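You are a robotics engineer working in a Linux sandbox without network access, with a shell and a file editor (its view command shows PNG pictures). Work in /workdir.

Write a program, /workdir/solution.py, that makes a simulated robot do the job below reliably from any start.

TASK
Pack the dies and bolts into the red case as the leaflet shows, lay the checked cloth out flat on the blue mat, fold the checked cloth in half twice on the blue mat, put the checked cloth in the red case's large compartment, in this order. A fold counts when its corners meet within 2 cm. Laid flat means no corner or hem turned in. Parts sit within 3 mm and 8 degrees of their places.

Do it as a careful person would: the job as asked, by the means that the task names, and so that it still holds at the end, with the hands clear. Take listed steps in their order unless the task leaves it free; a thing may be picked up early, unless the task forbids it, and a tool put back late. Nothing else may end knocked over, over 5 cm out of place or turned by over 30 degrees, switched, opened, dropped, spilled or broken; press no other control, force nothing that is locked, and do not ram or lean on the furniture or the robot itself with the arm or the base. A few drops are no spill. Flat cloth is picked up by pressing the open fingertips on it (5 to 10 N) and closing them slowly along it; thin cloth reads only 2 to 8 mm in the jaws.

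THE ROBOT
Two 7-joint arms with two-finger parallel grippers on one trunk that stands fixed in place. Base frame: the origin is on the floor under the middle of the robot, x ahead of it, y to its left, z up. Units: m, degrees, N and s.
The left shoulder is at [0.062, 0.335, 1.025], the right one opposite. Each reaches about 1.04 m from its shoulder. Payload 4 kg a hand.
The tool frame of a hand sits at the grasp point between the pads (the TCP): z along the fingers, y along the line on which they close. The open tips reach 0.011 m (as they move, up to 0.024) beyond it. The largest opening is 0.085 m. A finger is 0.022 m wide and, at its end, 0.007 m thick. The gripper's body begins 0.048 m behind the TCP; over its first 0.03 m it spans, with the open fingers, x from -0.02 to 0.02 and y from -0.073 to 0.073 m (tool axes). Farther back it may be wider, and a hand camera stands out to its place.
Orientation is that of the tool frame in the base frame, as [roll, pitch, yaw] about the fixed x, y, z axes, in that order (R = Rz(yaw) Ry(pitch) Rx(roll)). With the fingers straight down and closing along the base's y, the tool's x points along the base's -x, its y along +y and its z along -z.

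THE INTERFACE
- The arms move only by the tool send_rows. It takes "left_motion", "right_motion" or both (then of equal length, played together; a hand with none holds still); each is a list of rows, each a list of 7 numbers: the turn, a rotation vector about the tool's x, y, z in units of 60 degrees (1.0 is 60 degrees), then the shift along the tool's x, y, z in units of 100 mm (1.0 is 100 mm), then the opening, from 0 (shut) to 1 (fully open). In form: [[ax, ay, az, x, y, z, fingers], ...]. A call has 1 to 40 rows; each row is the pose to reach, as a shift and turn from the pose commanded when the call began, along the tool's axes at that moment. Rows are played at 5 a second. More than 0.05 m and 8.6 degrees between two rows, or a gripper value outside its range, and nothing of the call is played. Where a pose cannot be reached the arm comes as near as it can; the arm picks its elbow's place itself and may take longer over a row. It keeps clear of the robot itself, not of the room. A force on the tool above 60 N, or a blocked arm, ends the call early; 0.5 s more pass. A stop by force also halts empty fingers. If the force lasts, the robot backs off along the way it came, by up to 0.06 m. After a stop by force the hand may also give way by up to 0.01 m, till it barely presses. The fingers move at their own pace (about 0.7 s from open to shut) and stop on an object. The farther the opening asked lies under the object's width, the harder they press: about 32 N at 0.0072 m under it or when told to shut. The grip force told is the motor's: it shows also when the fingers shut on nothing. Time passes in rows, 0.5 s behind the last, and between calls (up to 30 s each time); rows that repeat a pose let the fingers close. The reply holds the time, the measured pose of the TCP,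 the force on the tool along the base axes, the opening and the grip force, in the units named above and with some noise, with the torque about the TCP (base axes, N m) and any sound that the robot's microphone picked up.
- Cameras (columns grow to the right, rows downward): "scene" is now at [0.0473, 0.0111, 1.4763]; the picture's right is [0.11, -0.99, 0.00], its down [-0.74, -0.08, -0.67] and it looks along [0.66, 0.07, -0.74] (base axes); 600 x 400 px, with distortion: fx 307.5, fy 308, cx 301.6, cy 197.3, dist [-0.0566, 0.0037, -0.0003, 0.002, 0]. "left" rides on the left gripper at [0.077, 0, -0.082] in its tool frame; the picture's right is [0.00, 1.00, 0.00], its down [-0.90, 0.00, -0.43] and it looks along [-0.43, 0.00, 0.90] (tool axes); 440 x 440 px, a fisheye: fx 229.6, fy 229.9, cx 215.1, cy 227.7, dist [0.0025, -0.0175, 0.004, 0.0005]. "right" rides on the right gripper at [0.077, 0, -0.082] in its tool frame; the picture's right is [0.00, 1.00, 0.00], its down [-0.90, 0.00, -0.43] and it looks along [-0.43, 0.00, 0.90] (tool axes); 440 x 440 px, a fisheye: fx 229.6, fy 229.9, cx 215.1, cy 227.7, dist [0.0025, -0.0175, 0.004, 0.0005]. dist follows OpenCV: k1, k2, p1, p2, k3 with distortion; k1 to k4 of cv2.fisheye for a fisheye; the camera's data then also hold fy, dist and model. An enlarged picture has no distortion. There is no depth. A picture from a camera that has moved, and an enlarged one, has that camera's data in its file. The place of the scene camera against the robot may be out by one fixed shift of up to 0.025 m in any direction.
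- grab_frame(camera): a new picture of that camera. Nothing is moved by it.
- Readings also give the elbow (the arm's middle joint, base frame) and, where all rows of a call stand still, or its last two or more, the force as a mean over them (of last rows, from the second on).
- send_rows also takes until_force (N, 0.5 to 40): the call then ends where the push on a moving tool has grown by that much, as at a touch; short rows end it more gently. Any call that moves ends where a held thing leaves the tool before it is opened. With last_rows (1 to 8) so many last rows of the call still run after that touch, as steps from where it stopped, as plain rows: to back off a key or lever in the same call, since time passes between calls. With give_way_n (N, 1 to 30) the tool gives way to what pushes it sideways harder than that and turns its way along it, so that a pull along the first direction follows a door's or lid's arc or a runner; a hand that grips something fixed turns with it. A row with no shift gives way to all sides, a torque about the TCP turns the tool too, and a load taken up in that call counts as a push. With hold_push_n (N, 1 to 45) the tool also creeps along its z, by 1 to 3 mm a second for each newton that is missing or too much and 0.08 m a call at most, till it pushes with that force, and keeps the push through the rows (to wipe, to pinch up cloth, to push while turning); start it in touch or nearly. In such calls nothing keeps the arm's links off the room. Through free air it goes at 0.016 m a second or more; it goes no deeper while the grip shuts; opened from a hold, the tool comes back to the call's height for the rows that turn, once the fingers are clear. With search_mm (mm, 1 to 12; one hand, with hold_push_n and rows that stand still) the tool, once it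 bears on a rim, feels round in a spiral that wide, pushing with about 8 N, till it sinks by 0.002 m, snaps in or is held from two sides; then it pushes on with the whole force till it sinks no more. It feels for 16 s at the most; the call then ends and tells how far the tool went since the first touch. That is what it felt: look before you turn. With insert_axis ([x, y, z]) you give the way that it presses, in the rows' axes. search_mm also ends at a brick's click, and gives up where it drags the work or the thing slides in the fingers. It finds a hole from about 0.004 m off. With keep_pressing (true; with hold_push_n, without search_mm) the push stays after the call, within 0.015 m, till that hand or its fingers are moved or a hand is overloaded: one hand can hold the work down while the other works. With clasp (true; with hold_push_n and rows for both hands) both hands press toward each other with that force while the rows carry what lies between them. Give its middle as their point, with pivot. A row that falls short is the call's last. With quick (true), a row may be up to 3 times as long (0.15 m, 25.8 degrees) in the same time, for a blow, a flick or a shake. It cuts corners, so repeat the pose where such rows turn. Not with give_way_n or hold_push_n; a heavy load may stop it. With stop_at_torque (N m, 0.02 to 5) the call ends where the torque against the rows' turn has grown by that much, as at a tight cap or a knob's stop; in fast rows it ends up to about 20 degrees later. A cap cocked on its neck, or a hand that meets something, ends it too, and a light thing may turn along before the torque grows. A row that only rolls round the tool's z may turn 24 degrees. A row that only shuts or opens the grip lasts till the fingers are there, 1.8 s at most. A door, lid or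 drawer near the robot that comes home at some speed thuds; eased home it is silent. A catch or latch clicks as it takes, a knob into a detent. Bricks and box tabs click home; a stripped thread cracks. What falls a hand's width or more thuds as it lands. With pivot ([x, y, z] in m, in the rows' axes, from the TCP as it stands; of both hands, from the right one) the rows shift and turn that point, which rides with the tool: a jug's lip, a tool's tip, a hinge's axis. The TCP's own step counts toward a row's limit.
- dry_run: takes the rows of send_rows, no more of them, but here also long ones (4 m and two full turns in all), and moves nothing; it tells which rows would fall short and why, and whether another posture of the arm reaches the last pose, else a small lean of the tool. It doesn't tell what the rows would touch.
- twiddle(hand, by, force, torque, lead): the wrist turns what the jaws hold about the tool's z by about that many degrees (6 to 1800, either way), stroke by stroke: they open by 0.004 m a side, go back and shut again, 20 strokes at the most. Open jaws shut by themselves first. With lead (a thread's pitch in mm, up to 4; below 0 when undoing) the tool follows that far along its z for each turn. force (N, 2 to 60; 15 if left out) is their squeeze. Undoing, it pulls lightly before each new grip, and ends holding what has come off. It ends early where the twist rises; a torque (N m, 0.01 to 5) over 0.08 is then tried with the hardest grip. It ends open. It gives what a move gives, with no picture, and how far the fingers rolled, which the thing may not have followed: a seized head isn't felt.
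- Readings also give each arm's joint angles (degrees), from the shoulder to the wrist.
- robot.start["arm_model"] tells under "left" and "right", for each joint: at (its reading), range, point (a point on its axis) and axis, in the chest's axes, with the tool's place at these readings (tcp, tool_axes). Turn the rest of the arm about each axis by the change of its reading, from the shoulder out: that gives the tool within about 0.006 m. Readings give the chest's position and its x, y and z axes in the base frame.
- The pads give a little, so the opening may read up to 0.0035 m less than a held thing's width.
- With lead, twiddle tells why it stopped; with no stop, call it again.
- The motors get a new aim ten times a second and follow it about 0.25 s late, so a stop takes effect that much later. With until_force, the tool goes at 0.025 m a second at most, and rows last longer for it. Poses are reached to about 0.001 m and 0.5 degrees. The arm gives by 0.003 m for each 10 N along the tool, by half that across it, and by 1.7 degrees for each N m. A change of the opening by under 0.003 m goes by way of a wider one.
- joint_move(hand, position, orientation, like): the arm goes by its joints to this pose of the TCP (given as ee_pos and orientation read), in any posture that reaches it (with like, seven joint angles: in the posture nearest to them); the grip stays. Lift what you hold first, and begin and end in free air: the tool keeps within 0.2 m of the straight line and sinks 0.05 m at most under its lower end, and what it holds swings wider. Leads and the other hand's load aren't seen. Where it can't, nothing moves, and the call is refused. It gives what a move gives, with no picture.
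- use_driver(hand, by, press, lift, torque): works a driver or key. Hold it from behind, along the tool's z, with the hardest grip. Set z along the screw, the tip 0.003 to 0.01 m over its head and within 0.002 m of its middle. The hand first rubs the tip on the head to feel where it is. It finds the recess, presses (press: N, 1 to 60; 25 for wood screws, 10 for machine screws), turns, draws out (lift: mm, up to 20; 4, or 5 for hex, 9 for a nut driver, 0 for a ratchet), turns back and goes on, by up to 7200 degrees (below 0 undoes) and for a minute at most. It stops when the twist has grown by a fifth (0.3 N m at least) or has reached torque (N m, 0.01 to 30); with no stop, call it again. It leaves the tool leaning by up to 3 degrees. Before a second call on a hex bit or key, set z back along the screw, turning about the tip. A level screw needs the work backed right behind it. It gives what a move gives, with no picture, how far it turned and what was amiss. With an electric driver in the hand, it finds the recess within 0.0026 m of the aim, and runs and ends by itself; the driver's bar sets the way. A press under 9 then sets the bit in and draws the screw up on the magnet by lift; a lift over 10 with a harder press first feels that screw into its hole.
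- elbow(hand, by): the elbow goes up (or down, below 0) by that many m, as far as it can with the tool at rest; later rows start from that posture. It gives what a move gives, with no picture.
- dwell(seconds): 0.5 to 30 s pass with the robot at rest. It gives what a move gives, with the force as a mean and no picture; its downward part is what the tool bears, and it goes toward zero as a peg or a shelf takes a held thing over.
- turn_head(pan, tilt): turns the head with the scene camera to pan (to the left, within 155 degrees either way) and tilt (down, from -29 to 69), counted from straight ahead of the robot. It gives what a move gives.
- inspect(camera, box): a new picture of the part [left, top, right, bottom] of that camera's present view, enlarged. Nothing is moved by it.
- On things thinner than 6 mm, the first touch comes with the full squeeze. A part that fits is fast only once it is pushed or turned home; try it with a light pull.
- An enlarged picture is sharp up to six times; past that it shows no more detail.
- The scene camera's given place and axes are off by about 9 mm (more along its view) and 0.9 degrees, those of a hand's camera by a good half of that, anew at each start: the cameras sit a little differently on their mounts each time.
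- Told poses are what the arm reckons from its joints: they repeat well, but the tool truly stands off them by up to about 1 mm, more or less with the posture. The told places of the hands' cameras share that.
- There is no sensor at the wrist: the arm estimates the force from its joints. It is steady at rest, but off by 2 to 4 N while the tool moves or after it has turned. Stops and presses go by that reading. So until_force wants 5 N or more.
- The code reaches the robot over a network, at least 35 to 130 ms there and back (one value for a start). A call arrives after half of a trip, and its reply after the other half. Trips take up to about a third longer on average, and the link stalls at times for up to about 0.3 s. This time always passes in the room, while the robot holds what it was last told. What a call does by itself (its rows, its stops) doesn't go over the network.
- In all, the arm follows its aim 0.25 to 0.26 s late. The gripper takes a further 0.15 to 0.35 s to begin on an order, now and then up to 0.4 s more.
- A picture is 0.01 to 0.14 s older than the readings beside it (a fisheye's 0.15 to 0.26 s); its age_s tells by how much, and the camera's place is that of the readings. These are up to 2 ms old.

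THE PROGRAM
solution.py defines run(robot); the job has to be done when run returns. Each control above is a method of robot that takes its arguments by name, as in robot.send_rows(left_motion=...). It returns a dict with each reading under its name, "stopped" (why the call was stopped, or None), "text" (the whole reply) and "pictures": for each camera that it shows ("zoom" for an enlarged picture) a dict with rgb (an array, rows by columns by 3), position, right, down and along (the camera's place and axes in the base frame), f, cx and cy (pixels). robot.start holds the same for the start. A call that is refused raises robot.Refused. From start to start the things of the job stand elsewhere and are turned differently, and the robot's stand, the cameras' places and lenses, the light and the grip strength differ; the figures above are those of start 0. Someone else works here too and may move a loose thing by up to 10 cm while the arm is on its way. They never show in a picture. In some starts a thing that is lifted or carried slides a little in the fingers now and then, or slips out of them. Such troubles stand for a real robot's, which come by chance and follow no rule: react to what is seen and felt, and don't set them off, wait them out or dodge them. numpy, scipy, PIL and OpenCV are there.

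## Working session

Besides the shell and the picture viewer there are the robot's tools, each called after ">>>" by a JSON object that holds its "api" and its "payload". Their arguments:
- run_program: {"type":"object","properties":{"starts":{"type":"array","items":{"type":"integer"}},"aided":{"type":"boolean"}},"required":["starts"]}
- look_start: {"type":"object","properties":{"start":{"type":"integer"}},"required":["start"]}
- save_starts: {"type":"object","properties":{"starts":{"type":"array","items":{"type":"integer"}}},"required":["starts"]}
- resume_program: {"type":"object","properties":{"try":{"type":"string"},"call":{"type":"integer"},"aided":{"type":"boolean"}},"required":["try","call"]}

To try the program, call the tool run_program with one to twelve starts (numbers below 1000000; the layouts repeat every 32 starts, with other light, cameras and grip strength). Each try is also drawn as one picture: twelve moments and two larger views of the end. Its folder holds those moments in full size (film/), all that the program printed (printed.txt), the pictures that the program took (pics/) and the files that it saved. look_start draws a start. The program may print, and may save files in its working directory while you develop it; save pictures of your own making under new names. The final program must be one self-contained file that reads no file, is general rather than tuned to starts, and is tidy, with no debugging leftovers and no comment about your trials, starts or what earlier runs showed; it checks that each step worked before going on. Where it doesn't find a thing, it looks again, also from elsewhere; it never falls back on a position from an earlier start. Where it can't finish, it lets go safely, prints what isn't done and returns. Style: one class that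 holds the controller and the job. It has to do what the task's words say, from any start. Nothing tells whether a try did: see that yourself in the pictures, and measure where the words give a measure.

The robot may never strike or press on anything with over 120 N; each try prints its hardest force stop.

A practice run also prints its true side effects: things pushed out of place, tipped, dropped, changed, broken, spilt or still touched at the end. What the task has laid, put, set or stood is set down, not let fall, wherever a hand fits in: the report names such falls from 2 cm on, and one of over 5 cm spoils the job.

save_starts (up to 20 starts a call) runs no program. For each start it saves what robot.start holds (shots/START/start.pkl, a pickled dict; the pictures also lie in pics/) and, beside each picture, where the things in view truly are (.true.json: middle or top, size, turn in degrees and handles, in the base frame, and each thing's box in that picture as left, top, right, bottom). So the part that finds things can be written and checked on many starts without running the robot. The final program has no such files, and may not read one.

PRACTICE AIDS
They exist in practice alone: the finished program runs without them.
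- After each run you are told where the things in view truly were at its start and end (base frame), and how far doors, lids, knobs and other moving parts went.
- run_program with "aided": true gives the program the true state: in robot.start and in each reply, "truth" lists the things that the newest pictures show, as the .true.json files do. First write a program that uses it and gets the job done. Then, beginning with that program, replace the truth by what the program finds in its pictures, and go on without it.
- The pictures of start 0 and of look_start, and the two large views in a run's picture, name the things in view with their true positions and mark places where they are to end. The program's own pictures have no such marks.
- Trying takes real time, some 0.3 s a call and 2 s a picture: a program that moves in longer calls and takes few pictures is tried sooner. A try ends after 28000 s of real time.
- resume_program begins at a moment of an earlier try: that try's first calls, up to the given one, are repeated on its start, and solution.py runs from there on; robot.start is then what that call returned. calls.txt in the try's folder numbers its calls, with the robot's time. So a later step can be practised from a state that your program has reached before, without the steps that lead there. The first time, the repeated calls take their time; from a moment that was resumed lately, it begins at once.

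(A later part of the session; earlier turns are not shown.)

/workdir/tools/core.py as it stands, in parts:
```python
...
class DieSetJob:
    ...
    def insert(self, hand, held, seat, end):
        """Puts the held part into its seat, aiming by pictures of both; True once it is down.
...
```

>>> {"api": "run_program", "payload": {"starts": [545,549,552,554,557,560,561,565,568,570,573,574]}}

```text
start 545: the program ran to its end; ended at 3042 s after 1073 calls; force stops 0; side effects: none; picture: runs/074_start545/film.png
truly, at the start (base frame, m): small socket die middle [0.167, 0.716, 0.751], turned -154.0 degrees; small spigot die middle [0.481, 0.532, 0.753], turned 2.0 degrees; medium socket die middle [0.358, 0.434, 0.754], turned 153.0 degrees; medium spigot die middle [0.104, 0.66, 0.752], turned 18.0 degrees; large socket die middle [0.258, 0.802, 0.753], turned 177.0 degrees; large spigot die middle [0.2, 0.635, 0.753], turned -6.0 degrees; die bolt middle [0.233, 0.566, 0.761], turned 160.0 degrees; die bolt middle [0.391, 0.56, 0.763], turned -30.0 degrees; checked cloth middle [0.351, 0.816, 0.755], its own corners [[0.284, 0.869, 0.746], [0.345, 0.889, 0.745], [0.389, 0.704, 0.741], [0.278, 0.795, 0.768]], 28% lying open; blue mat top [0.486, 0.5, 0.742], turned -45.0 degrees; red case's large compartment top [0.653, 0.236, 0.744], turned -45.0 degrees
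truly, at the end (base frame, m): small socket die middle [0.741, 0.41, 0.755], turned 3.0 degrees; small spigot die middle [0.699, 0.368, 0.755], turned 10.0 degrees; medium socket die middle [0.778, 0.374, 0.756], turned 93.0 degrees; medium spigot die middle [0.735, 0.332, 0.756], turned -139.0 degrees; large socket die middle [0.821, 0.33, 0.757], turned 21.0 degrees; large spigot die middle [0.779, 0.288, 0.757], turned -149.0 degrees; die bolt middle [0.737, 0.371, 0.765], turned -173.0 degrees; die bolt middle [0.778, 0.331, 0.765], turned -19.0 degrees; checked cloth middle [0.482, 0.471, 0.756], its own corners [[0.445, 0.413, 0.802], [0.522, 0.472, 0.743], [0.395, 0.538, 0.745], [0.51, 0.462, 0.752]], 24% lying open; blue mat top [0.486, 0.5, 0.742], turned -45.0 degrees; red case's large compartment top [0.655, 0.237, 0.744], turned -45.0 degrees
The corners do not meet on the mat; folding anew.
Stopped because time has run out.  Not done: spreading, folding and stowing the cloth.

start 549: the program ran to its end; ended at 1128 s after 477 calls; force stops 0; side effects: none; picture: runs/074_start549/film.png
truly, at the start (base frame, m): small socket die middle [0.592, -0.2, 0.751], turned 176.0 degrees; small spigot die middle [0.518, -0.204, 0.751], turned 150.0 degrees; medium socket die middle [0.492, -0.404, 0.754], turned -176.0 degrees; medium spigot die middle [0.487, -0.273, 0.754], turned 97.0 degrees; large socket die middle [0.663, -0.156, 0.753], turned 10.0 degrees; large spigot die middle [0.786, -0.28, 0.753], turned -60.0 degrees; die bolt middle [0.615, -0.281, 0.761], turned 22.0 degrees; die bolt middle [0.686, -0.209, 0.761], turned -25.0 degrees; checked cloth middle [0.815, -0.399, 0.759], its own corners [[0.868, -0.315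, 0.744], [0.87, -0.389, 0.744], [0.72, -0.411, 0.741], [0.76, -0.322, 0.741]], 28% lying open; blue mat top [0.5, -0.486, 0.742], turned -135.0 degrees; red case's large compartment top [0.236, -0.653, 0.744], turned -135.0 degrees; red die case middle [0.281, -0.698, 0.752], turned -135.0 degrees; leaflet middle [0.756, -0.761, 0.873], turned -123.0 degrees
truly, at the end (base frame, m): small socket die middle [0.408, -0.739, 0.755], turned 114.0 degrees; small spigot die middle [0.367, -0.698, 0.755], turned 38.0 degrees; medium socket die middle [0.372, -0.777, 0.756], turned -148.0 degrees; medium spigot die middle [0.331, -0.734, 0.756], turned 33.0 degrees; large socket die middle [0.328, -0.82, 0.757], turned -9.0 degrees; large spigot die middle [0.287, -0.779, 0.757], turned -82.0 degrees; die bolt middle [0.33, -0.776, 0.765], turned -57.0 degrees; die bolt middle [0.37, -0.737, 0.765], turned -119.0 degrees; checked cloth middle [0.221, -0.659, 0.749], its own corners [[0.213, -0.572, 0.745], [0.205, -0.577, 0.752], [0.204, -0.573, 0.755], [0.204, -0.581, 0.754]], 25% lying open; blue mat top [0.5, -0.486, 0.742], turned -135.0 degrees; red case's large compartment top [0.236, -0.653, 0.744], turned -135.0 degrees; red die case middle [0.28, -0.698, 0.752], turned -135.0 degrees
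The parts are packed, and the cloth lies folded in the case.

start 552: the program ran to its end; ended at 621 s after 304 calls; force stops 0; side effects: none; picture: runs/074_start552/film.png
truly, at the start (base frame, m): small socket die middle [0.734, 0.278, 0.751], turned 109.0 degrees; small spigot die middle [0.734, 0.376, 0.751], turned -92.0 degrees; medium socket die middle [0.53, 0.154, 0.754], turned 63.0 degrees; medium spigot die middle [0.585, 0.327, 0.752], turned -82.0 degrees; large socket die middle [0.542, 0.416, 0.753], turned -78.0 degrees; large spigot die middle [0.595, 0.264, 0.753], turned -47.0 degrees; die bolt middle [0.694, 0.078, 0.763], turned -99.0 degrees; die bolt middle [0.586, 0.165, 0.763], turned 38.0 degrees; checked cloth middle [0.852, 0.363, 0.758], its own corners [[0.833, 0.447, 0.747], [0.892, 0.416, 0.741], [0.783, 0.283, 0.741], [0.784, 0.425, 0.741]], 31% lying open; blue mat top [0.697, 0.06, 0.742], turned -90.0 degrees; red case's large compartment top [0.629, -0.245, 0.744], turned -90.0 degrees; red die case middle [0.692, -0.245, 0.752], turned -90.0 degrees
truly, at the end (base frame, m): small socket die middle [0.813, -0.183, 0.755], turned 4.0 degrees; small spigot die middle [0.753, -0.183, 0.755], turned 154.0 degrees; medium socket die middle [0.812, -0.235, 0.756], turned 53.0 degrees; medium spigot die middle [0.753, -0.236, 0.756], turned -95.0 degrees; large socket die middle [0.812, -0.297, 0.757], turned 138.0 degrees; large spigot die middle [0.753, -0.297, 0.757], turned -94.0 degrees; die bolt middle [0.783, -0.265, 0.765], turned -132.0 degrees; die bolt middle [0.782, -0.208, 0.765], turned 3.0 degrees; checked cloth middle [0.627, -0.267, 0.749], its own corners [[0.565, -0.204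, 0.745], [0.564, -0.209, 0.749], [0.563, -0.209, 0.75], [0.564, -0.205, 0.755]], 24% lying open; blue mat top [0.697, 0.06, 0.742], turned -90.0 degrees; red case's large compartment top [0.629, -0.245, 0.744], turned -90.0 degrees
The parts are packed, and the cloth lies folded in the case.

start 554: the program ran to its end; ended at 839 s after 390 calls; force stops 0; side effects: none; picture: runs/074_start554/film.png
truly, at the start (base frame, m): small socket die middle [0.77, 0.423, 0.751], turned -173.0 degrees; small spigot die middle [0.54, 0.462, 0.751], turned 65.0 degrees; medium socket die middle [0.685, 0.281, 0.752], turned -1.0 degrees; medium spigot die middle [0.612, 0.355, 0.752], turned -17.0 degrees; large socket die middle [0.522, 0.399, 0.753], turned -17.0 degrees; large spigot die middle [0.663, 0.187, 0.755], turned 98.0 degrees; die bolt middle [0.595, 0.261, 0.761], turned -132.0 degrees; die bolt middle [0.691, 0.434, 0.761], turned -51.0 degrees; checked cloth middle [0.805, 0.379, 0.755], its own corners [[0.787, 0.463, 0.743], [0.849, 0.435, 0.744], [0.772, 0.26, 0.741], [0.702, 0.401, 0.744]], 30% lying open; blue mat top [0.697, 0.06, 0.742], turned -90.0 degrees; red case's large compartment top [0.629, -0.245, 0.744], turned -90.0 degrees; red die case middle [0.692, -0.245, 0.752], turned -90.0 degrees
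truly, at the end (base frame, m): small socket die middle [0.813, -0.183, 0.755], turned 18.0 degrees; small spigot die middle [0.753, -0.183, 0.755], turned -30.0 degrees; medium socket die middle [0.813, -0.235, 0.756], turned 7.0 degrees; medium spigot die middle [0.753, -0.235, 0.756], turned -76.0 degrees; large socket die middle [0.812, -0.297, 0.757], turned -132.0 degrees; large spigot die middle [0.752, -0.297, 0.757], turned 61.0 degrees; die bolt middle [0.783, -0.264, 0.765], turned -175.0 degrees; die bolt middle [0.782, -0.207, 0.765], turned -70.0 degrees; checked cloth middle [0.624, -0.255, 0.748], its own corners [[0.565, -0.183, 0.746], [0.563, -0.197, 0.749], [0.567, -0.198, 0.755], [0.565, -0.186, 0.745]], 26% lying open; blue mat top [0.697, 0.06, 0.742], turned -90.0 degrees; red case's large compartment top [0.629, -0.245, 0.744], turned -90.0 degrees; red die case middle [0.692, -0.245, 0.752], turned -90.0 degrees
The parts are packed, and the cloth lies folded in the case.

start 557: the program ran to its end; ended at 2163 s after 861 calls; force stops 0; side effects: none; picture: runs/074_start557/film.png
truly, at the start (base frame, m): small socket die middle [0.718, 0.28, 0.751], turned -117.0 degrees; small spigot die middle [0.524, 0.177, 0.753], turned 163.0 degrees; medium socket die middle [0.7, 0.427, 0.752], turned 37.0 degrees; medium spigot die middle [0.627, 0.376, 0.752], turned 6.0 degrees; large socket die middle [0.549, 0.444, 0.753], turned -61.0 degrees; large spigot die middle [0.598, 0.316, 0.753], turned -105.0 degrees; die bolt middle [0.543, 0.299, 0.761], turned -114.0 degrees; die bolt middle [0.563, 0.262, 0.761], turned -148.0 degrees; checked cloth middle [0.851, 0.309, 0.756], its own corners [[0.821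, 0.393, 0.746], [0.887, 0.373, 0.745], [0.813, 0.199, 0.743], [0.759, 0.308, 0.741]], 26% lying open; blue mat top [0.697, 0.06, 0.742], turned -90.0 degrees; red case's large compartment top [0.629, -0.245, 0.744], turned -90.0 degrees; red die case middle [0.692, -0.245, 0.752], turned -90.0 degrees
truly, at the end (base frame, m): small socket die middle [0.81, -0.177, 0.755], turned -157.0 degrees; small spigot die middle [0.752, -0.179, 0.755], turned 114.0 degrees; medium socket die middle [0.811, -0.229, 0.756], turned -38.0 degrees; medium spigot die middle [0.752, -0.23, 0.756], turned -10.0 degrees; large socket die middle [0.812, -0.292, 0.757], turned 167.0 degrees; large spigot die middle [0.753, -0.293, 0.757], turned 178.0 degrees; die bolt middle [0.781, -0.26, 0.765], turned 169.0 degrees; die bolt middle [0.782, -0.203, 0.765], turned -157.0 degrees; checked cloth middle [0.629, -0.251, 0.75], its own corners [[0.568, -0.185, 0.748], [0.579, -0.177, 0.745], [0.574, -0.19, 0.756], [0.578, -0.189, 0.758]], 25% lying open; blue mat top [0.697, 0.06, 0.742], turned -90.0 degrees; red case's large compartment top [0.628, -0.242, 0.744], turned -89.0 degrees; red die case middle [0.691, -0.241, 0.752], turned -89.0 degrees
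The corners do not meet on the mat; folding anew.
The corners do not meet on the mat; folding anew.
The corners do not meet on the mat; folding anew.
The parts are packed, and the cloth lies folded in the case.

start 560: the program ran to its end; ended at 1125 s after 503 calls; force stops 0; side effects: none; picture: runs/074_start560/film.png
truly, at the start (base frame, m): small socket die middle [0.557, 0.199, 0.753], turned -48.0 degrees; small spigot die middle [0.703, 0.174, 0.753], turned -117.0 degrees; medium socket die middle [0.72, 0.44, 0.752], turned 180.0 degrees; medium spigot die middle [0.659, 0.263, 0.752], turned 118.0 degrees; large socket die middle [0.555, 0.328, 0.753], turned -102.0 degrees; large spigot die middle [0.63, 0.431, 0.753], turned 102.0 degrees; die bolt middle [0.61, 0.308, 0.761], turned 154.0 degrees; die bolt middle [0.747, 0.266, 0.746], turned -31.0 degrees; checked cloth middle [0.828, 0.323, 0.758], its own corners [[0.821, 0.414, 0.741], [0.879, 0.381, 0.742], [0.772, 0.229, 0.743], [0.722, 0.326, 0.741]], 30% lying open; blue mat top [0.697, 0.06, 0.742], turned -90.0 degrees; red case's large compartment top [0.629, -0.245, 0.744], turned -90.0 degrees; red die case middle [0.692, -0.245, 0.752], turned -90.0 degrees
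truly, at the end (base frame, m): small socket die middle [0.812, -0.183, 0.755], turned -88.0 degrees; small spigot die middle [0.753, -0.183, 0.755], turned -158.0 degrees; medium socket die middle [0.812, -0.235, 0.756], turned 113.0 degrees; medium spigot die middle [0.753, -0.235, 0.756], turned 112.0 degrees; large socket die middle [0.812, -0.297, 0.757], turned 170.0 degrees; large spigot die middle [0.753, -0.297, 0.757], turned 1.0 degrees; die bolt middle [0.782, -0.262, 0.766], turned 94.0 degrees; die bolt middle [0.783, -0.208, 0.765], turned 151.0 degrees; checked cloth middle [0.628, -0.252, 0.749], its own corners [[0.575, -0.182, 0.754], [0.576, -0.184, 0.748], [0.576, -0.18, 0.747], [0.576, -0.191, 0.761]], 24% lying open; blue mat top [0.697, 0.06, 0.742], turned -90.0 degrees; red case's large compartment top [0.629, -0.245, 0.744], turned -90.0 degrees; red die case middle [0.692, -0.245, 0.752], turned -90.0 degrees
The parts are packed, and the cloth lies folded in the case.

start 561: the program ran to its end; ended at 1890 s after 778 calls; force stops 0; side effects: none; picture: runs/074_start561/film.png
truly, at the start (base frame, m): small socket die middle [0.732, 0.113, 0.753], turned -149.0 degrees; small spigot die middle [0.584, 0.303, 0.751], turned -8.0 degrees; medium socket die middle [0.556, 0.112, 0.754], turned -146.0 degrees; medium spigot die middle [0.613, 0.395, 0.752], turned 151.0 degrees; large socket die middle [0.646, 0.069, 0.755], turned -28.0 degrees; large spigot die middle [0.758, 0.417, 0.753], turned -90.0 degrees; die bolt middle [0.731, 0.352, 0.761], turned -8.0 degrees; die bolt middle [0.542, 0.352, 0.761], turned 88.0 degrees; checked cloth middle [0.855, 0.277, 0.759], its own corners [[0.825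, 0.355, 0.743], [0.889, 0.315, 0.742], [0.801, 0.177, 0.743], [0.794, 0.302, 0.741]], 25% lying open; blue mat top [0.697, 0.06, 0.742], turned -90.0 degrees; red case's large compartment top [0.629, -0.245, 0.744], turned -90.0 degrees; red die case middle [0.692, -0.245, 0.752], turned -90.0 degrees
truly, at the end (base frame, m): small socket die middle [0.812, -0.184, 0.755], turned -112.0 degrees; small spigot die middle [0.753, -0.184, 0.755], turned -61.0 degrees; medium socket die middle [0.812, -0.236, 0.756], turned -166.0 degrees; medium spigot die middle [0.753, -0.235, 0.756], turned 76.0 degrees; large socket die middle [0.812, -0.298, 0.757], turned -61.0 degrees; large spigot die middle [0.752, -0.298, 0.757], turned -107.0 degrees; die bolt middle [0.782, -0.265, 0.765], turned -141.0 degrees; die bolt middle [0.783, -0.209, 0.765], turned -7.0 degrees; checked cloth middle [0.625, -0.259, 0.749], its own corners [[0.568, -0.2, 0.749], [0.594, -0.221, 0.748], [0.566, -0.198, 0.752], [0.566, -0.187, 0.745]], 25% lying open; blue mat top [0.697, 0.06, 0.742], turned -90.0 degrees; red case's large compartment top [0.629, -0.245, 0.744], turned -90.0 degrees; red die case middle [0.692, -0.246, 0.752], turned -90.0 degrees
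The corners do not meet on the mat; folding anew.
The corners do not meet on the mat; folding anew.
The corners do not meet on the mat; folding anew.
The parts are packed, and the cloth lies folded in the case.

start 565: the program ran to its end; ended at 1029 s after 461 calls; force stops 0; side effects: none; picture: runs/074_start565/film.png
truly, at the start (base frame, m): small socket die middle [0.63, 0.111, 0.753], turned 96.0 degrees; small spigot die middle [0.511, 0.394, 0.751], turned 59.0 degrees; medium socket die middle [0.572, 0.431, 0.752], turned 113.0 degrees; medium spigot die middle [0.588, 0.328, 0.752], turned 51.0 degrees; large socket die middle [0.524, 0.322, 0.753], turned 66.0 degrees; large spigot die middle [0.665, 0.203, 0.755], turned 86.0 degrees; die bolt middle [0.579, 0.378, 0.761], turned 116.0 degrees; die bolt middle [0.639, 0.277, 0.761], turned 170.0 degrees; checked cloth middle [0.799, 0.32, 0.755], its own corners [[0.785, 0.407, 0.746], [0.848, 0.38, 0.741], [0.723, 0.222, 0.743], [0.742, 0.371, 0.741]], 27% lying open; blue mat top [0.697, 0.06, 0.742], turned -90.0 degrees; red case's large compartment top [0.629, -0.245, 0.744], turned -90.0 degrees; red die case middle [0.692, -0.245, 0.752], turned -90.0 degrees
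truly, at the end (base frame, m): small socket die middle [0.812, -0.178, 0.755], turned 23.0 degrees; small spigot die middle [0.753, -0.177, 0.755], turned -122.0 degrees; medium socket die middle [0.812, -0.23, 0.756], turned -7.0 degrees; medium spigot die middle [0.752, -0.23, 0.756], turned 38.0 degrees; large socket die middle [0.811, -0.292, 0.757], turned -32.0 degrees; large spigot die middle [0.752, -0.292, 0.757], turned 48.0 degrees; die bolt middle [0.782, -0.202, 0.765], turned 44.0 degrees; die bolt middle [0.783, -0.26, 0.765], turned 114.0 degrees; checked cloth middle [0.629, -0.251, 0.749], its own corners [[0.574, -0.178, 0.746], [0.581, -0.186, 0.764], [0.578, -0.188, 0.752], [0.579, -0.185, 0.751]], 25% lying open; blue mat top [0.697, 0.06, 0.742], turned -90.0 degrees; red case's large compartment top [0.628, -0.239, 0.744], turned -90.0 degrees; red die case middle [0.691, -0.239, 0.752], turned -90.0 degrees
The parts are packed, and the cloth lies folded in the case.

start 568: the program ran to its end; ended at 2100 s after 839 calls; force stops 0; side effects: none; picture: runs/074_start568/film.png
truly, at the start (base frame, m): small socket die middle [0.588, 0.481, 0.751], turned 87.0 degrees; small spigot die middle [0.729, 0.53, 0.751], turned 86.0 degrees; medium socket die middle [0.775, 0.285, 0.754], turned 89.0 degrees; medium spigot die middle [0.732, 0.398, 0.752], turned -48.0 degrees; large socket die middle [0.665, 0.207, 0.755], turned 115.0 degrees; large spigot die middle [0.599, 0.422, 0.753], turned 150.0 degrees; die bolt middle [0.647, 0.512, 0.761], turned -145.0 degrees; die bolt middle [0.558, 0.532, 0.761], turned -76.0 degrees; checked cloth middle [0.853, 0.429, 0.757], its own corners [[0.823, 0.515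, 0.747], [0.883, 0.501, 0.745], [0.844, 0.3, 0.743], [0.748, 0.436, 0.745]], 31% lying open; blue mat top [0.697, 0.16, 0.742], turned -90.0 degrees; red case's large compartment top [0.629, -0.145, 0.744], turned -90.0 degrees
truly, at the end (base frame, m): small socket die middle [0.812, -0.084, 0.755], turned 28.0 degrees; small spigot die middle [0.753, -0.084, 0.755], turned -1.0 degrees; medium socket die middle [0.812, -0.136, 0.756], turned 15.0 degrees; medium spigot die middle [0.753, -0.136, 0.756], turned -129.0 degrees; large socket die middle [0.811, -0.198, 0.757], turned 85.0 degrees; large spigot die middle [0.752, -0.198, 0.757], turned 75.0 degrees; die bolt middle [0.782, -0.164, 0.765], turned 166.0 degrees; die bolt middle [0.783, -0.109, 0.765], turned -173.0 degrees; checked cloth middle [0.631, -0.161, 0.749], its own corners [[0.575, -0.095, 0.749], [0.574, -0.095, 0.745], [0.576, -0.096, 0.763], [0.578, -0.094, 0.75]], 25% lying open; blue mat top [0.697, 0.16, 0.742], turned -90.0 degrees; red case's large compartment top [0.629, -0.145, 0.744], turned -90.0 degrees
The corners do not meet on the mat; folding anew.
The corners do not meet on the mat; folding anew.
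The corners do not meet on the mat; folding anew.
The parts are packed, and the cloth lies folded in the case.

start 570: the program ran to its end; ended at 1950 s after 777 calls; force stops 0; side effects: none; picture: runs/074_start570/film.png
truly, at the start (base frame, m): small socket die middle [0.539, 0.382, 0.751], turned -157.0 degrees; small spigot die middle [0.717, 0.304, 0.751], turned 18.0 degrees; medium socket die middle [0.691, 0.454, 0.752], turned -160.0 degrees; medium spigot die middle [0.604, 0.151, 0.754], turned 74.0 degrees; large socket die middle [0.549, 0.316, 0.753], turned 94.0 degrees; large spigot die middle [0.599, 0.388, 0.753], turned -63.0 degrees; die bolt middle [0.651, 0.247, 0.761], turned 80.0 degrees; die bolt middle [0.581, 0.254, 0.761], turned -127.0 degrees; checked cloth middle [0.846, 0.356, 0.757], its own corners [[0.803, 0.447, 0.745], [0.875, 0.414, 0.745], [0.815, 0.245, 0.741], [0.757, 0.362, 0.741]], 27% lying open; blue mat top [0.697, 0.06, 0.742], turned -90.0 degrees; red case's large compartment top [0.629, -0.245, 0.744], turned -90.0 degrees; red die case middle [0.692, -0.245, 0.752], turned -90.0 degrees
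truly, at the end (base frame, m): small socket die middle [0.813, -0.184, 0.755], turned 55.0 degrees; small spigot die middle [0.754, -0.184, 0.755], turned -92.0 degrees; medium socket die middle [0.812, -0.236, 0.756], turned 132.0 degrees; medium spigot die middle [0.753, -0.236, 0.756], turned 41.0 degrees; large socket die middle [0.811, -0.298, 0.757], turned 16.0 degrees; large spigot die middle [0.753, -0.297, 0.757], turned -176.0 degrees; die bolt middle [0.782, -0.265, 0.765], turned 40.0 degrees; die bolt middle [0.783, -0.21, 0.765], turned -165.0 degrees; checked cloth middle [0.625, -0.271, 0.75], its own corners [[0.564, -0.214, 0.755], [0.568, -0.239, 0.749], [0.566, -0.206, 0.745], [0.579, -0.218, 0.747]], 24% lying open; blue mat top [0.697, 0.06, 0.742], turned -90.0 degrees; red case's large compartment top [0.629, -0.245, 0.744], turned -90.0 degrees; red die case middle [0.692, -0.245, 0.752], turned -90.0 degrees
The corners do not meet on the mat; folding anew.
The corners do not meet on the mat; folding anew.
The corners do not meet on the mat; folding anew.
The parts are packed, and the cloth lies folded in the case.

start 573: the program ran to its end; ended at 734 s after 335 calls; force stops 0; side effects: none; picture: runs/074_start573/film.png
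truly, at the start (base frame, m): small socket die middle [0.582, 0.377, 0.751], turned -59.0 degrees; small spigot die middle [0.562, 0.459, 0.751], turned -142.0 degrees; medium socket die middle [0.516, 0.403, 0.752], turned 81.0 degrees; medium spigot die middle [0.631, 0.162, 0.754], turned -40.0 degrees; large socket die middle [0.573, 0.298, 0.753], turned 137.0 degrees; large spigot die middle [0.542, 0.116, 0.755], turned -114.0 degrees; die bolt middle [0.702, 0.16, 0.763], turned 1.0 degrees; die bolt middle [0.546, 0.189, 0.763], turned 102.0 degrees; checked cloth middle [0.792, 0.352, 0.758], its own corners [[0.75, 0.436, 0.747], [0.802, 0.403, 0.741], [0.767, 0.237, 0.743], [0.694, 0.34, 0.749]], 27% lying open; blue mat top [0.697, 0.06, 0.742], turned -90.0 degrees; red case's large compartment top [0.629, -0.245, 0.744], turned -90.0 degrees; red die case middle [0.692, -0.245, 0.752], turned -90.0 degrees
truly, at the end (base frame, m): small socket die middle [0.812, -0.184, 0.755], turned 159.0 degrees; small spigot die middle [0.752, -0.183, 0.755], turned 131.0 degrees; medium socket die middle [0.811, -0.236, 0.756], turned 47.0 degrees; medium spigot die middle [0.752, -0.236, 0.756], turned -72.0 degrees; large socket die middle [0.812, -0.298, 0.757], turned 87.0 degrees; large spigot die middle [0.753, -0.298, 0.757], turned -142.0 degrees; die bolt middle [0.782, -0.265, 0.765], turned -32.0 degrees; die bolt middle [0.782, -0.209, 0.765], turned 64.0 degrees; checked cloth middle [0.628, -0.266, 0.749], its own corners [[0.576, -0.197, 0.753], [0.57, -0.2, 0.751], [0.571, -0.2, 0.746], [0.574, -0.2, 0.755]], 24% lying open; blue mat top [0.697, 0.06, 0.742], turned -90.0 degrees; red case's large compartment top [0.629, -0.245, 0.744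], turned -90.0 degrees
The parts are packed, and the cloth lies folded in the case.

start 574: the program ran to its end; ended at 723 s after 337 calls; force stops 0; side effects: none; picture: runs/074_start574/film.png
truly, at the start (base frame, m): small socket die middle [0.704, 0.459, 0.751], turned -117.0 degrees; small spigot die middle [0.741, 0.282, 0.751], turned 76.0 degrees; medium socket die middle [0.762, 0.196, 0.754], turned 164.0 degrees; medium spigot die middle [0.541, 0.307, 0.752], turned -42.0 degrees; large socket die middle [0.548, 0.436, 0.753], turned 26.0 degrees; large spigot die middle [0.586, 0.37, 0.753], turned 7.0 degrees; die bolt middle [0.669, 0.353, 0.765], turned 69.0 degrees; die bolt middle [0.668, 0.185, 0.763], turned 135.0 degrees; checked cloth middle [0.839, 0.272, 0.758], its own corners [[0.821, 0.362, 0.748], [0.869, 0.321, 0.741], [0.783, 0.168, 0.743], [0.77, 0.333, 0.741]], 32% lying open; blue mat top [0.697, 0.06, 0.742], turned -90.0 degrees; red case's large compartment top [0.629, -0.245, 0.744], turned -90.0 degrees
truly, at the end (base frame, m): small socket die middle [0.812, -0.183, 0.755], turned -93.0 degrees; small spigot die middle [0.754, -0.183, 0.755], turned 0.0 degrees; medium socket die middle [0.813, -0.235, 0.756], turned 103.0 degrees; medium spigot die middle [0.752, -0.235, 0.756], turned -87.0 degrees; large socket die middle [0.812, -0.297, 0.757], turned -77.0 degrees; large spigot die middle [0.752, -0.297, 0.757], turned -118.0 degrees; die bolt middle [0.782, -0.207, 0.765], turned -1.0 degrees; die bolt middle [0.783, -0.264, 0.765], turned 101.0 degrees; checked cloth middle [0.628, -0.257, 0.748], its own corners [[0.571, -0.195, 0.748], [0.569, -0.194, 0.747], [0.573, -0.19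, 0.753], [0.573, -0.182, 0.752]], 25% lying open; blue mat top [0.697, 0.06, 0.742], turned -90.0 degrees; red case's large compartment top [0.629, -0.245, 0.744], turned -90.0 degrees
The parts are packed, and the cloth lies folded in the case.
```

```bash
cd /workdir; ls runs/074_start545/pics | tail -3; ls runs/074_start545/pics/*.png | wc -l; tail -3 runs/074_start545/calls.txt | cut -c1-300; cat > /tmp/m.py <<'E'
import glob,cv2,numpy as np,sys
def sheet(fs,cols,sz,out,crop=None):
    ims=[]
    for f in fs:
        im=cv2.imread(f); im=cv2.resize(im,(sz,sz),interpolation=cv2.INTER_AREA)
        cv2.putText(im,f[14:17]+' '+f.split('/')[-1].split('_')[0],(2,11),0,.4,(0,255,255)); ims.append(im)
    ims+=[ims[0]*0]*(-len(ims)%cols)
    cv2.imwrite(out,np.vstack([np.hstack(ims[i:i+cols]) for i in range(0,len(ims),cols)]))
P=lambda r:sorted(glob.glob(f'runs/074_start{r}/pics/*.png'),key=lambda f:int(f.split('/')[-1].split('_')[0]))
if __name__=='__main__':
    sheet(P(545)[-84:],14,135,'view/a.png'); sheet(P(561)[-12:]+P(570)[-12:],6,320,'view/b.png')
E
python3 /tmp/m.py
```

```text
994_zoom.png
999_zoom.json
999_zoom.png
138
1071 3038.2 s send_rows
1072 3039.9 s send_rows
1073 3041.6 s send_rows
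```

View /workdir/view/a.png

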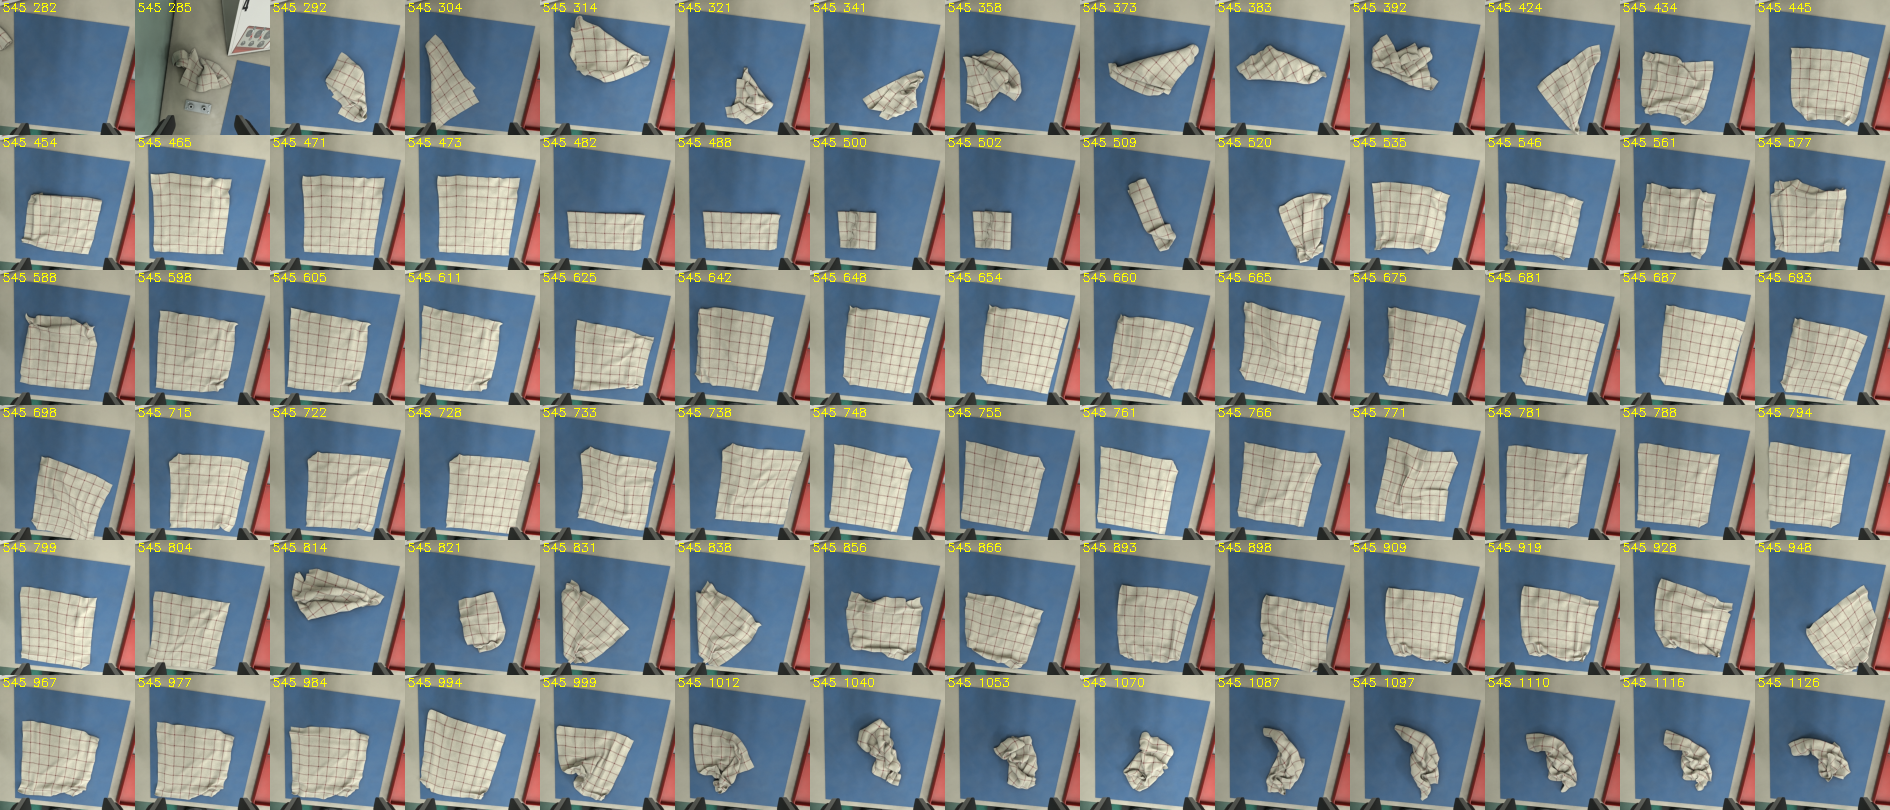

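View /workdir/view/b.png

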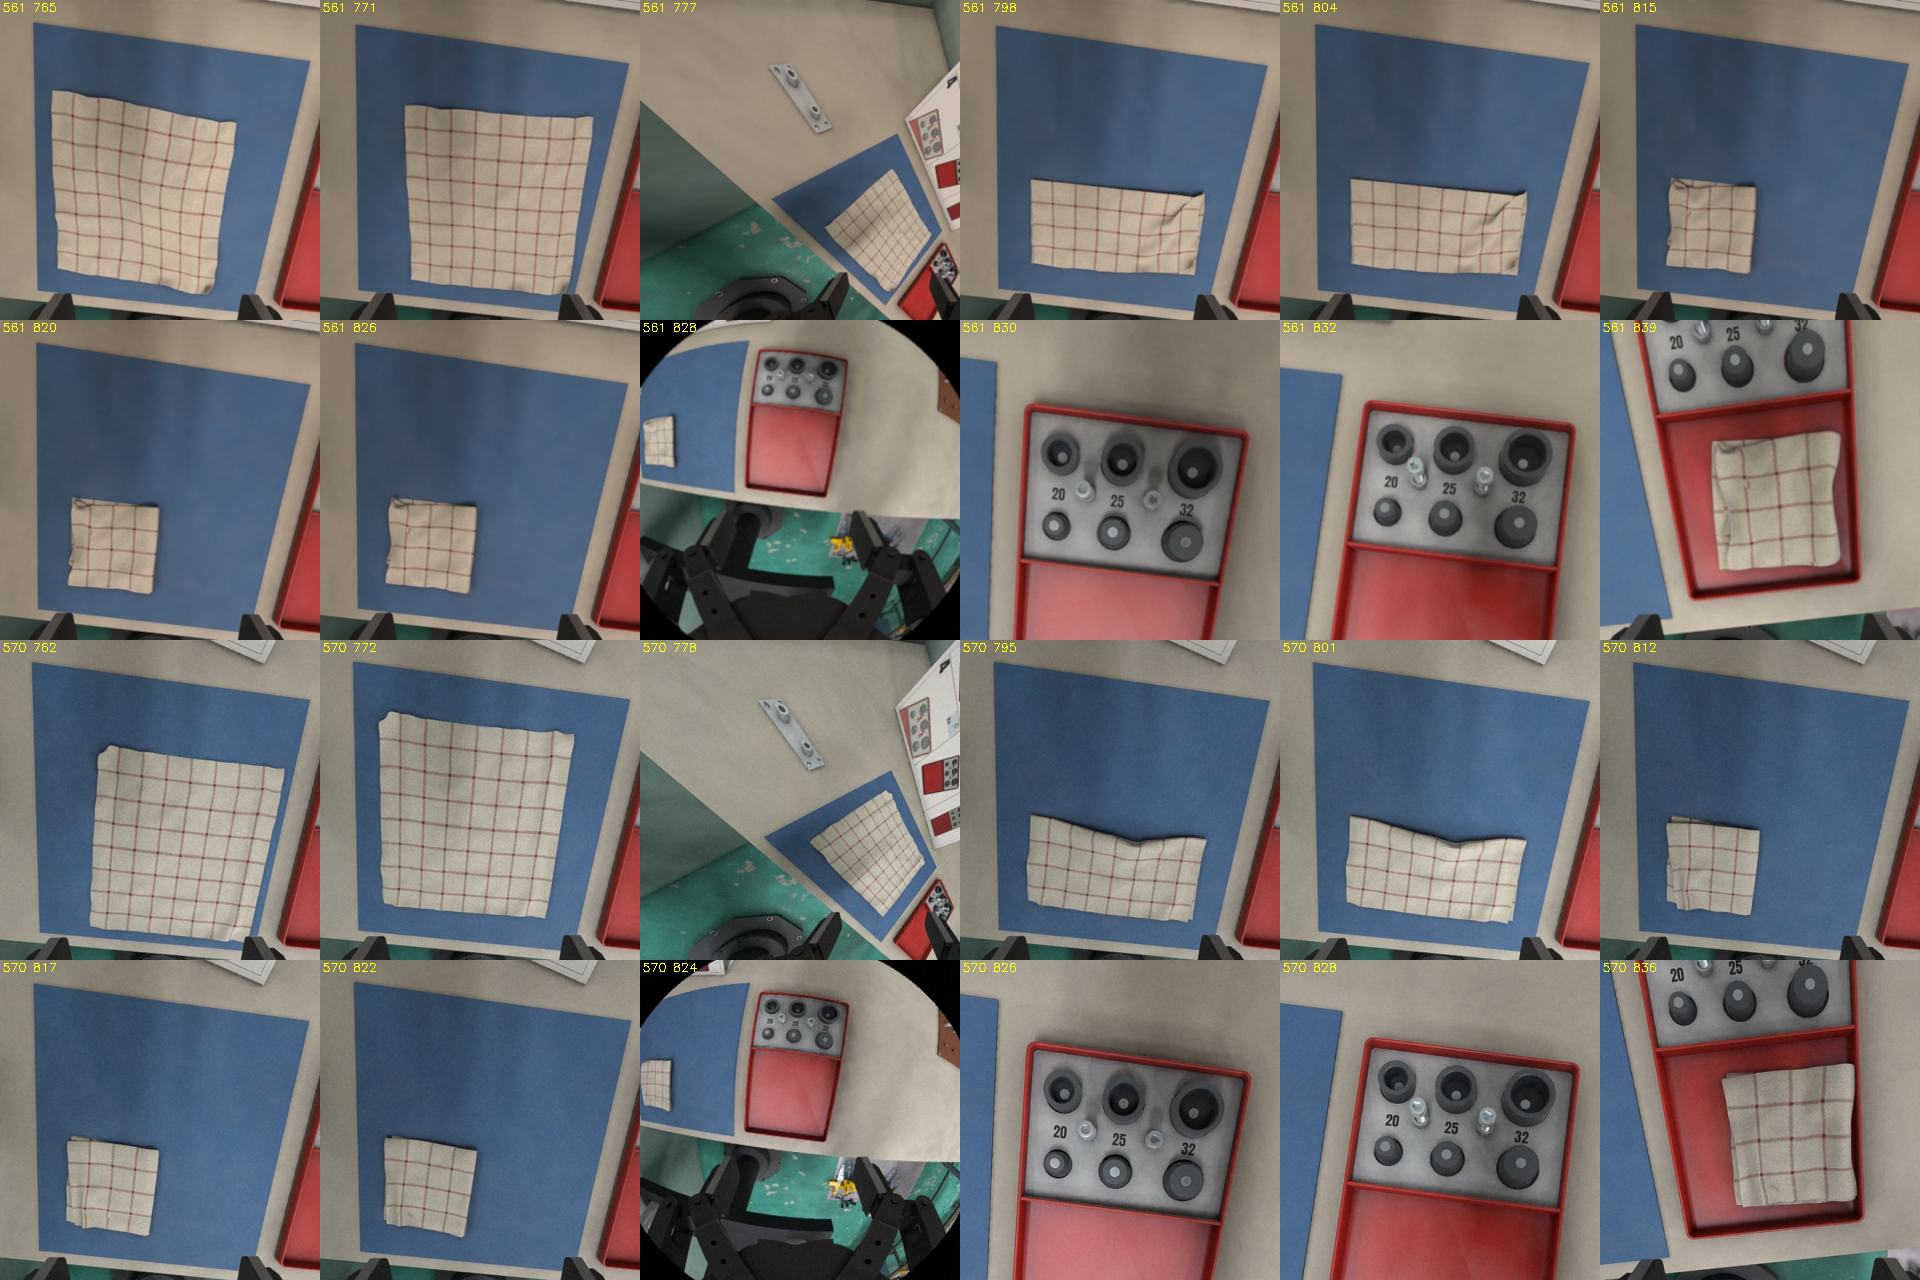

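```bash
cd /workdir; cat > /tmp/n.py <<'E'
import sys; sys.path.insert(0,'/tmp')
from m import *
rows=[]
for r in (549,552,554,557,560,565,568,573,574):
    info=[]
    for f in P(r)[-20:-4]:
        im=cv2.imread(f); b=(im[...,0].astype(int)-im[...,2]>25).astype(np.uint8)
        cs=cv2.findContours(b,cv2.RETR_EXTERNAL,cv2.CHAIN_APPROX_NONE)[0]
        h=cv2.convexHull(max(cs,key=cv2.contourArea)); A=cv2.contourArea(h)
        if A<80000: continue
        p=h[:,0].astype(np.float32); q=p[[np.argmax(p@k) for k in((-1,-1),(1,-1),(1,1),(-1,1))]]
        w=cv2.warpPerspective(im,cv2.getPerspectiveTransform(q,np.float32([(0,0),(356,0),(356,366),(0,366)])),(356,366))
        m=cv2.morphologyEx((w[...,0].astype(int)-w[...,2]<15).astype(np.uint8),cv2.MORPH_OPEN,np.ones((25,25)))
        info.append((m.sum()/265**2,w,m))
    k=max(i for i,x in enumerate(info) if x[0]>.85); q=[x for x in info[k:] if x[0]<.33]
    def crop(x):
        y,c=np.argwhere(x[2]).mean(0); return cv2.resize(cv2.getRectSubPix(x[1],(175,175),(c,y)),(215,215))
    col=[cv2.resize(info[k][1],(215,215)),crop(q[max(len(q)-2,0)]),crop(q[-1]),cv2.resize(cv2.imread(P(r)[-1]),(215,215))]
    cv2.putText(col[0],str(r),(2,11),0,.4,(0,255,255)); rows.append(np.vstack(col))
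cv2.imwrite('view/a.png',np.hstack(rows))
E
python3 /tmp/n.py; grep -hv "s [a-z_]*$" runs/074_*/calls.txt | cut -c1-120 | head -5; for f in $(grep -l WIPE runs/*/log.txt); do echo -n "${f:5:12} "; grep -E "\] (WIPE|CLOTH|FOLD|PAIR)" $f | awk '{if($4=="CLOTH")printf "%d ",$5/.000702; else printf "%s",substr($4,1,1)}' | grep -oE "[0-9]+ (W[0-9]+ )+([0-9]+ ){0,3}[PF]?" | tr '\n' '|'; echo; done; grep -c "left the tool" runs/073_*/log.txt | cut -c15- | tr '\n' ' '
```

```text
064_start466 93 W86 W87 P|
065_start483 97 W91 W78 P|
065_start485 96 W77 P|
065_start490 97 W92 95 95 F|
073_start524 90 W87 95 P|
512/log.txt:3 514/log.txt:1 515/log.txt:0 516/log.txt:0 518/log.txt:0 519/log.txt:3 521/log.txt:1 524/log.txt:0 532/log.txt:0 534/log.txt:1 539/log.txt:0 543/log.txt:0 Traceback (most recent call last):
  File "/tmp/n.py", line 9, in <module>
    h=cv2.convexHull(max(cs,key=cv2.contourArea)); A=cv2.contourArea(h)
                     ~~~^^^^^^^^^^^^^^^^^^^^^^^^
ValueError: max() iterable argument is empty
```

View /workdir/view/a.png

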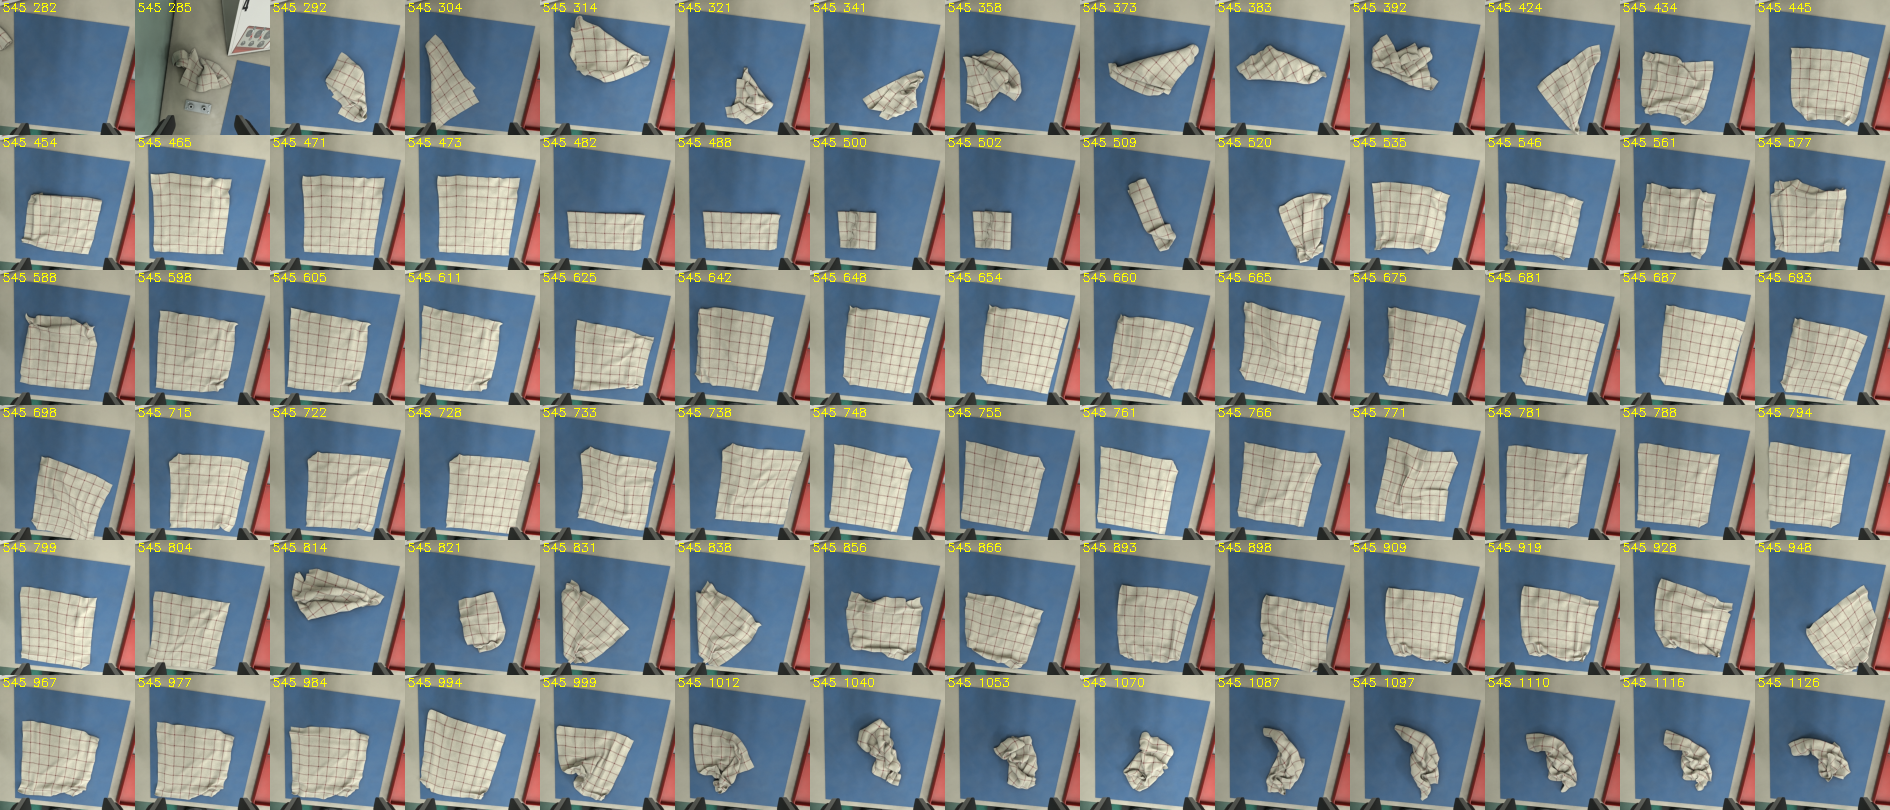

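```bash
cd /workdir; sed -i 's/^        h=cv2.convexHull/        if not cs: continue\n&/' /tmp/n.py; cat >> /tmp/n.py <<'E'
fs=[]
for r in (549,552,554,557,560,561,565,568,570,573,574):
    p=P(r); N=[int(f.split('/')[-1].split('_')[0]) for f in p]
    def flat(f):
        im=cv2.imread(f); b=im[...,0].astype(int)-im[...,2]>25
        return .15<b.mean()<.5 and b[170:330,130:280].mean()<.1
    for i in range(30,len(p)-2):
        if N[i+1]-N[i]==5 and flat(p[i]) and flat(p[i+1]): fs+=p[i:i+3]
print(len(fs)//3); sheet(fs[:45] or P(545)[-1:],9,210,'view/b.png')
E
python3 /tmp/n.py
```

```text
2
```

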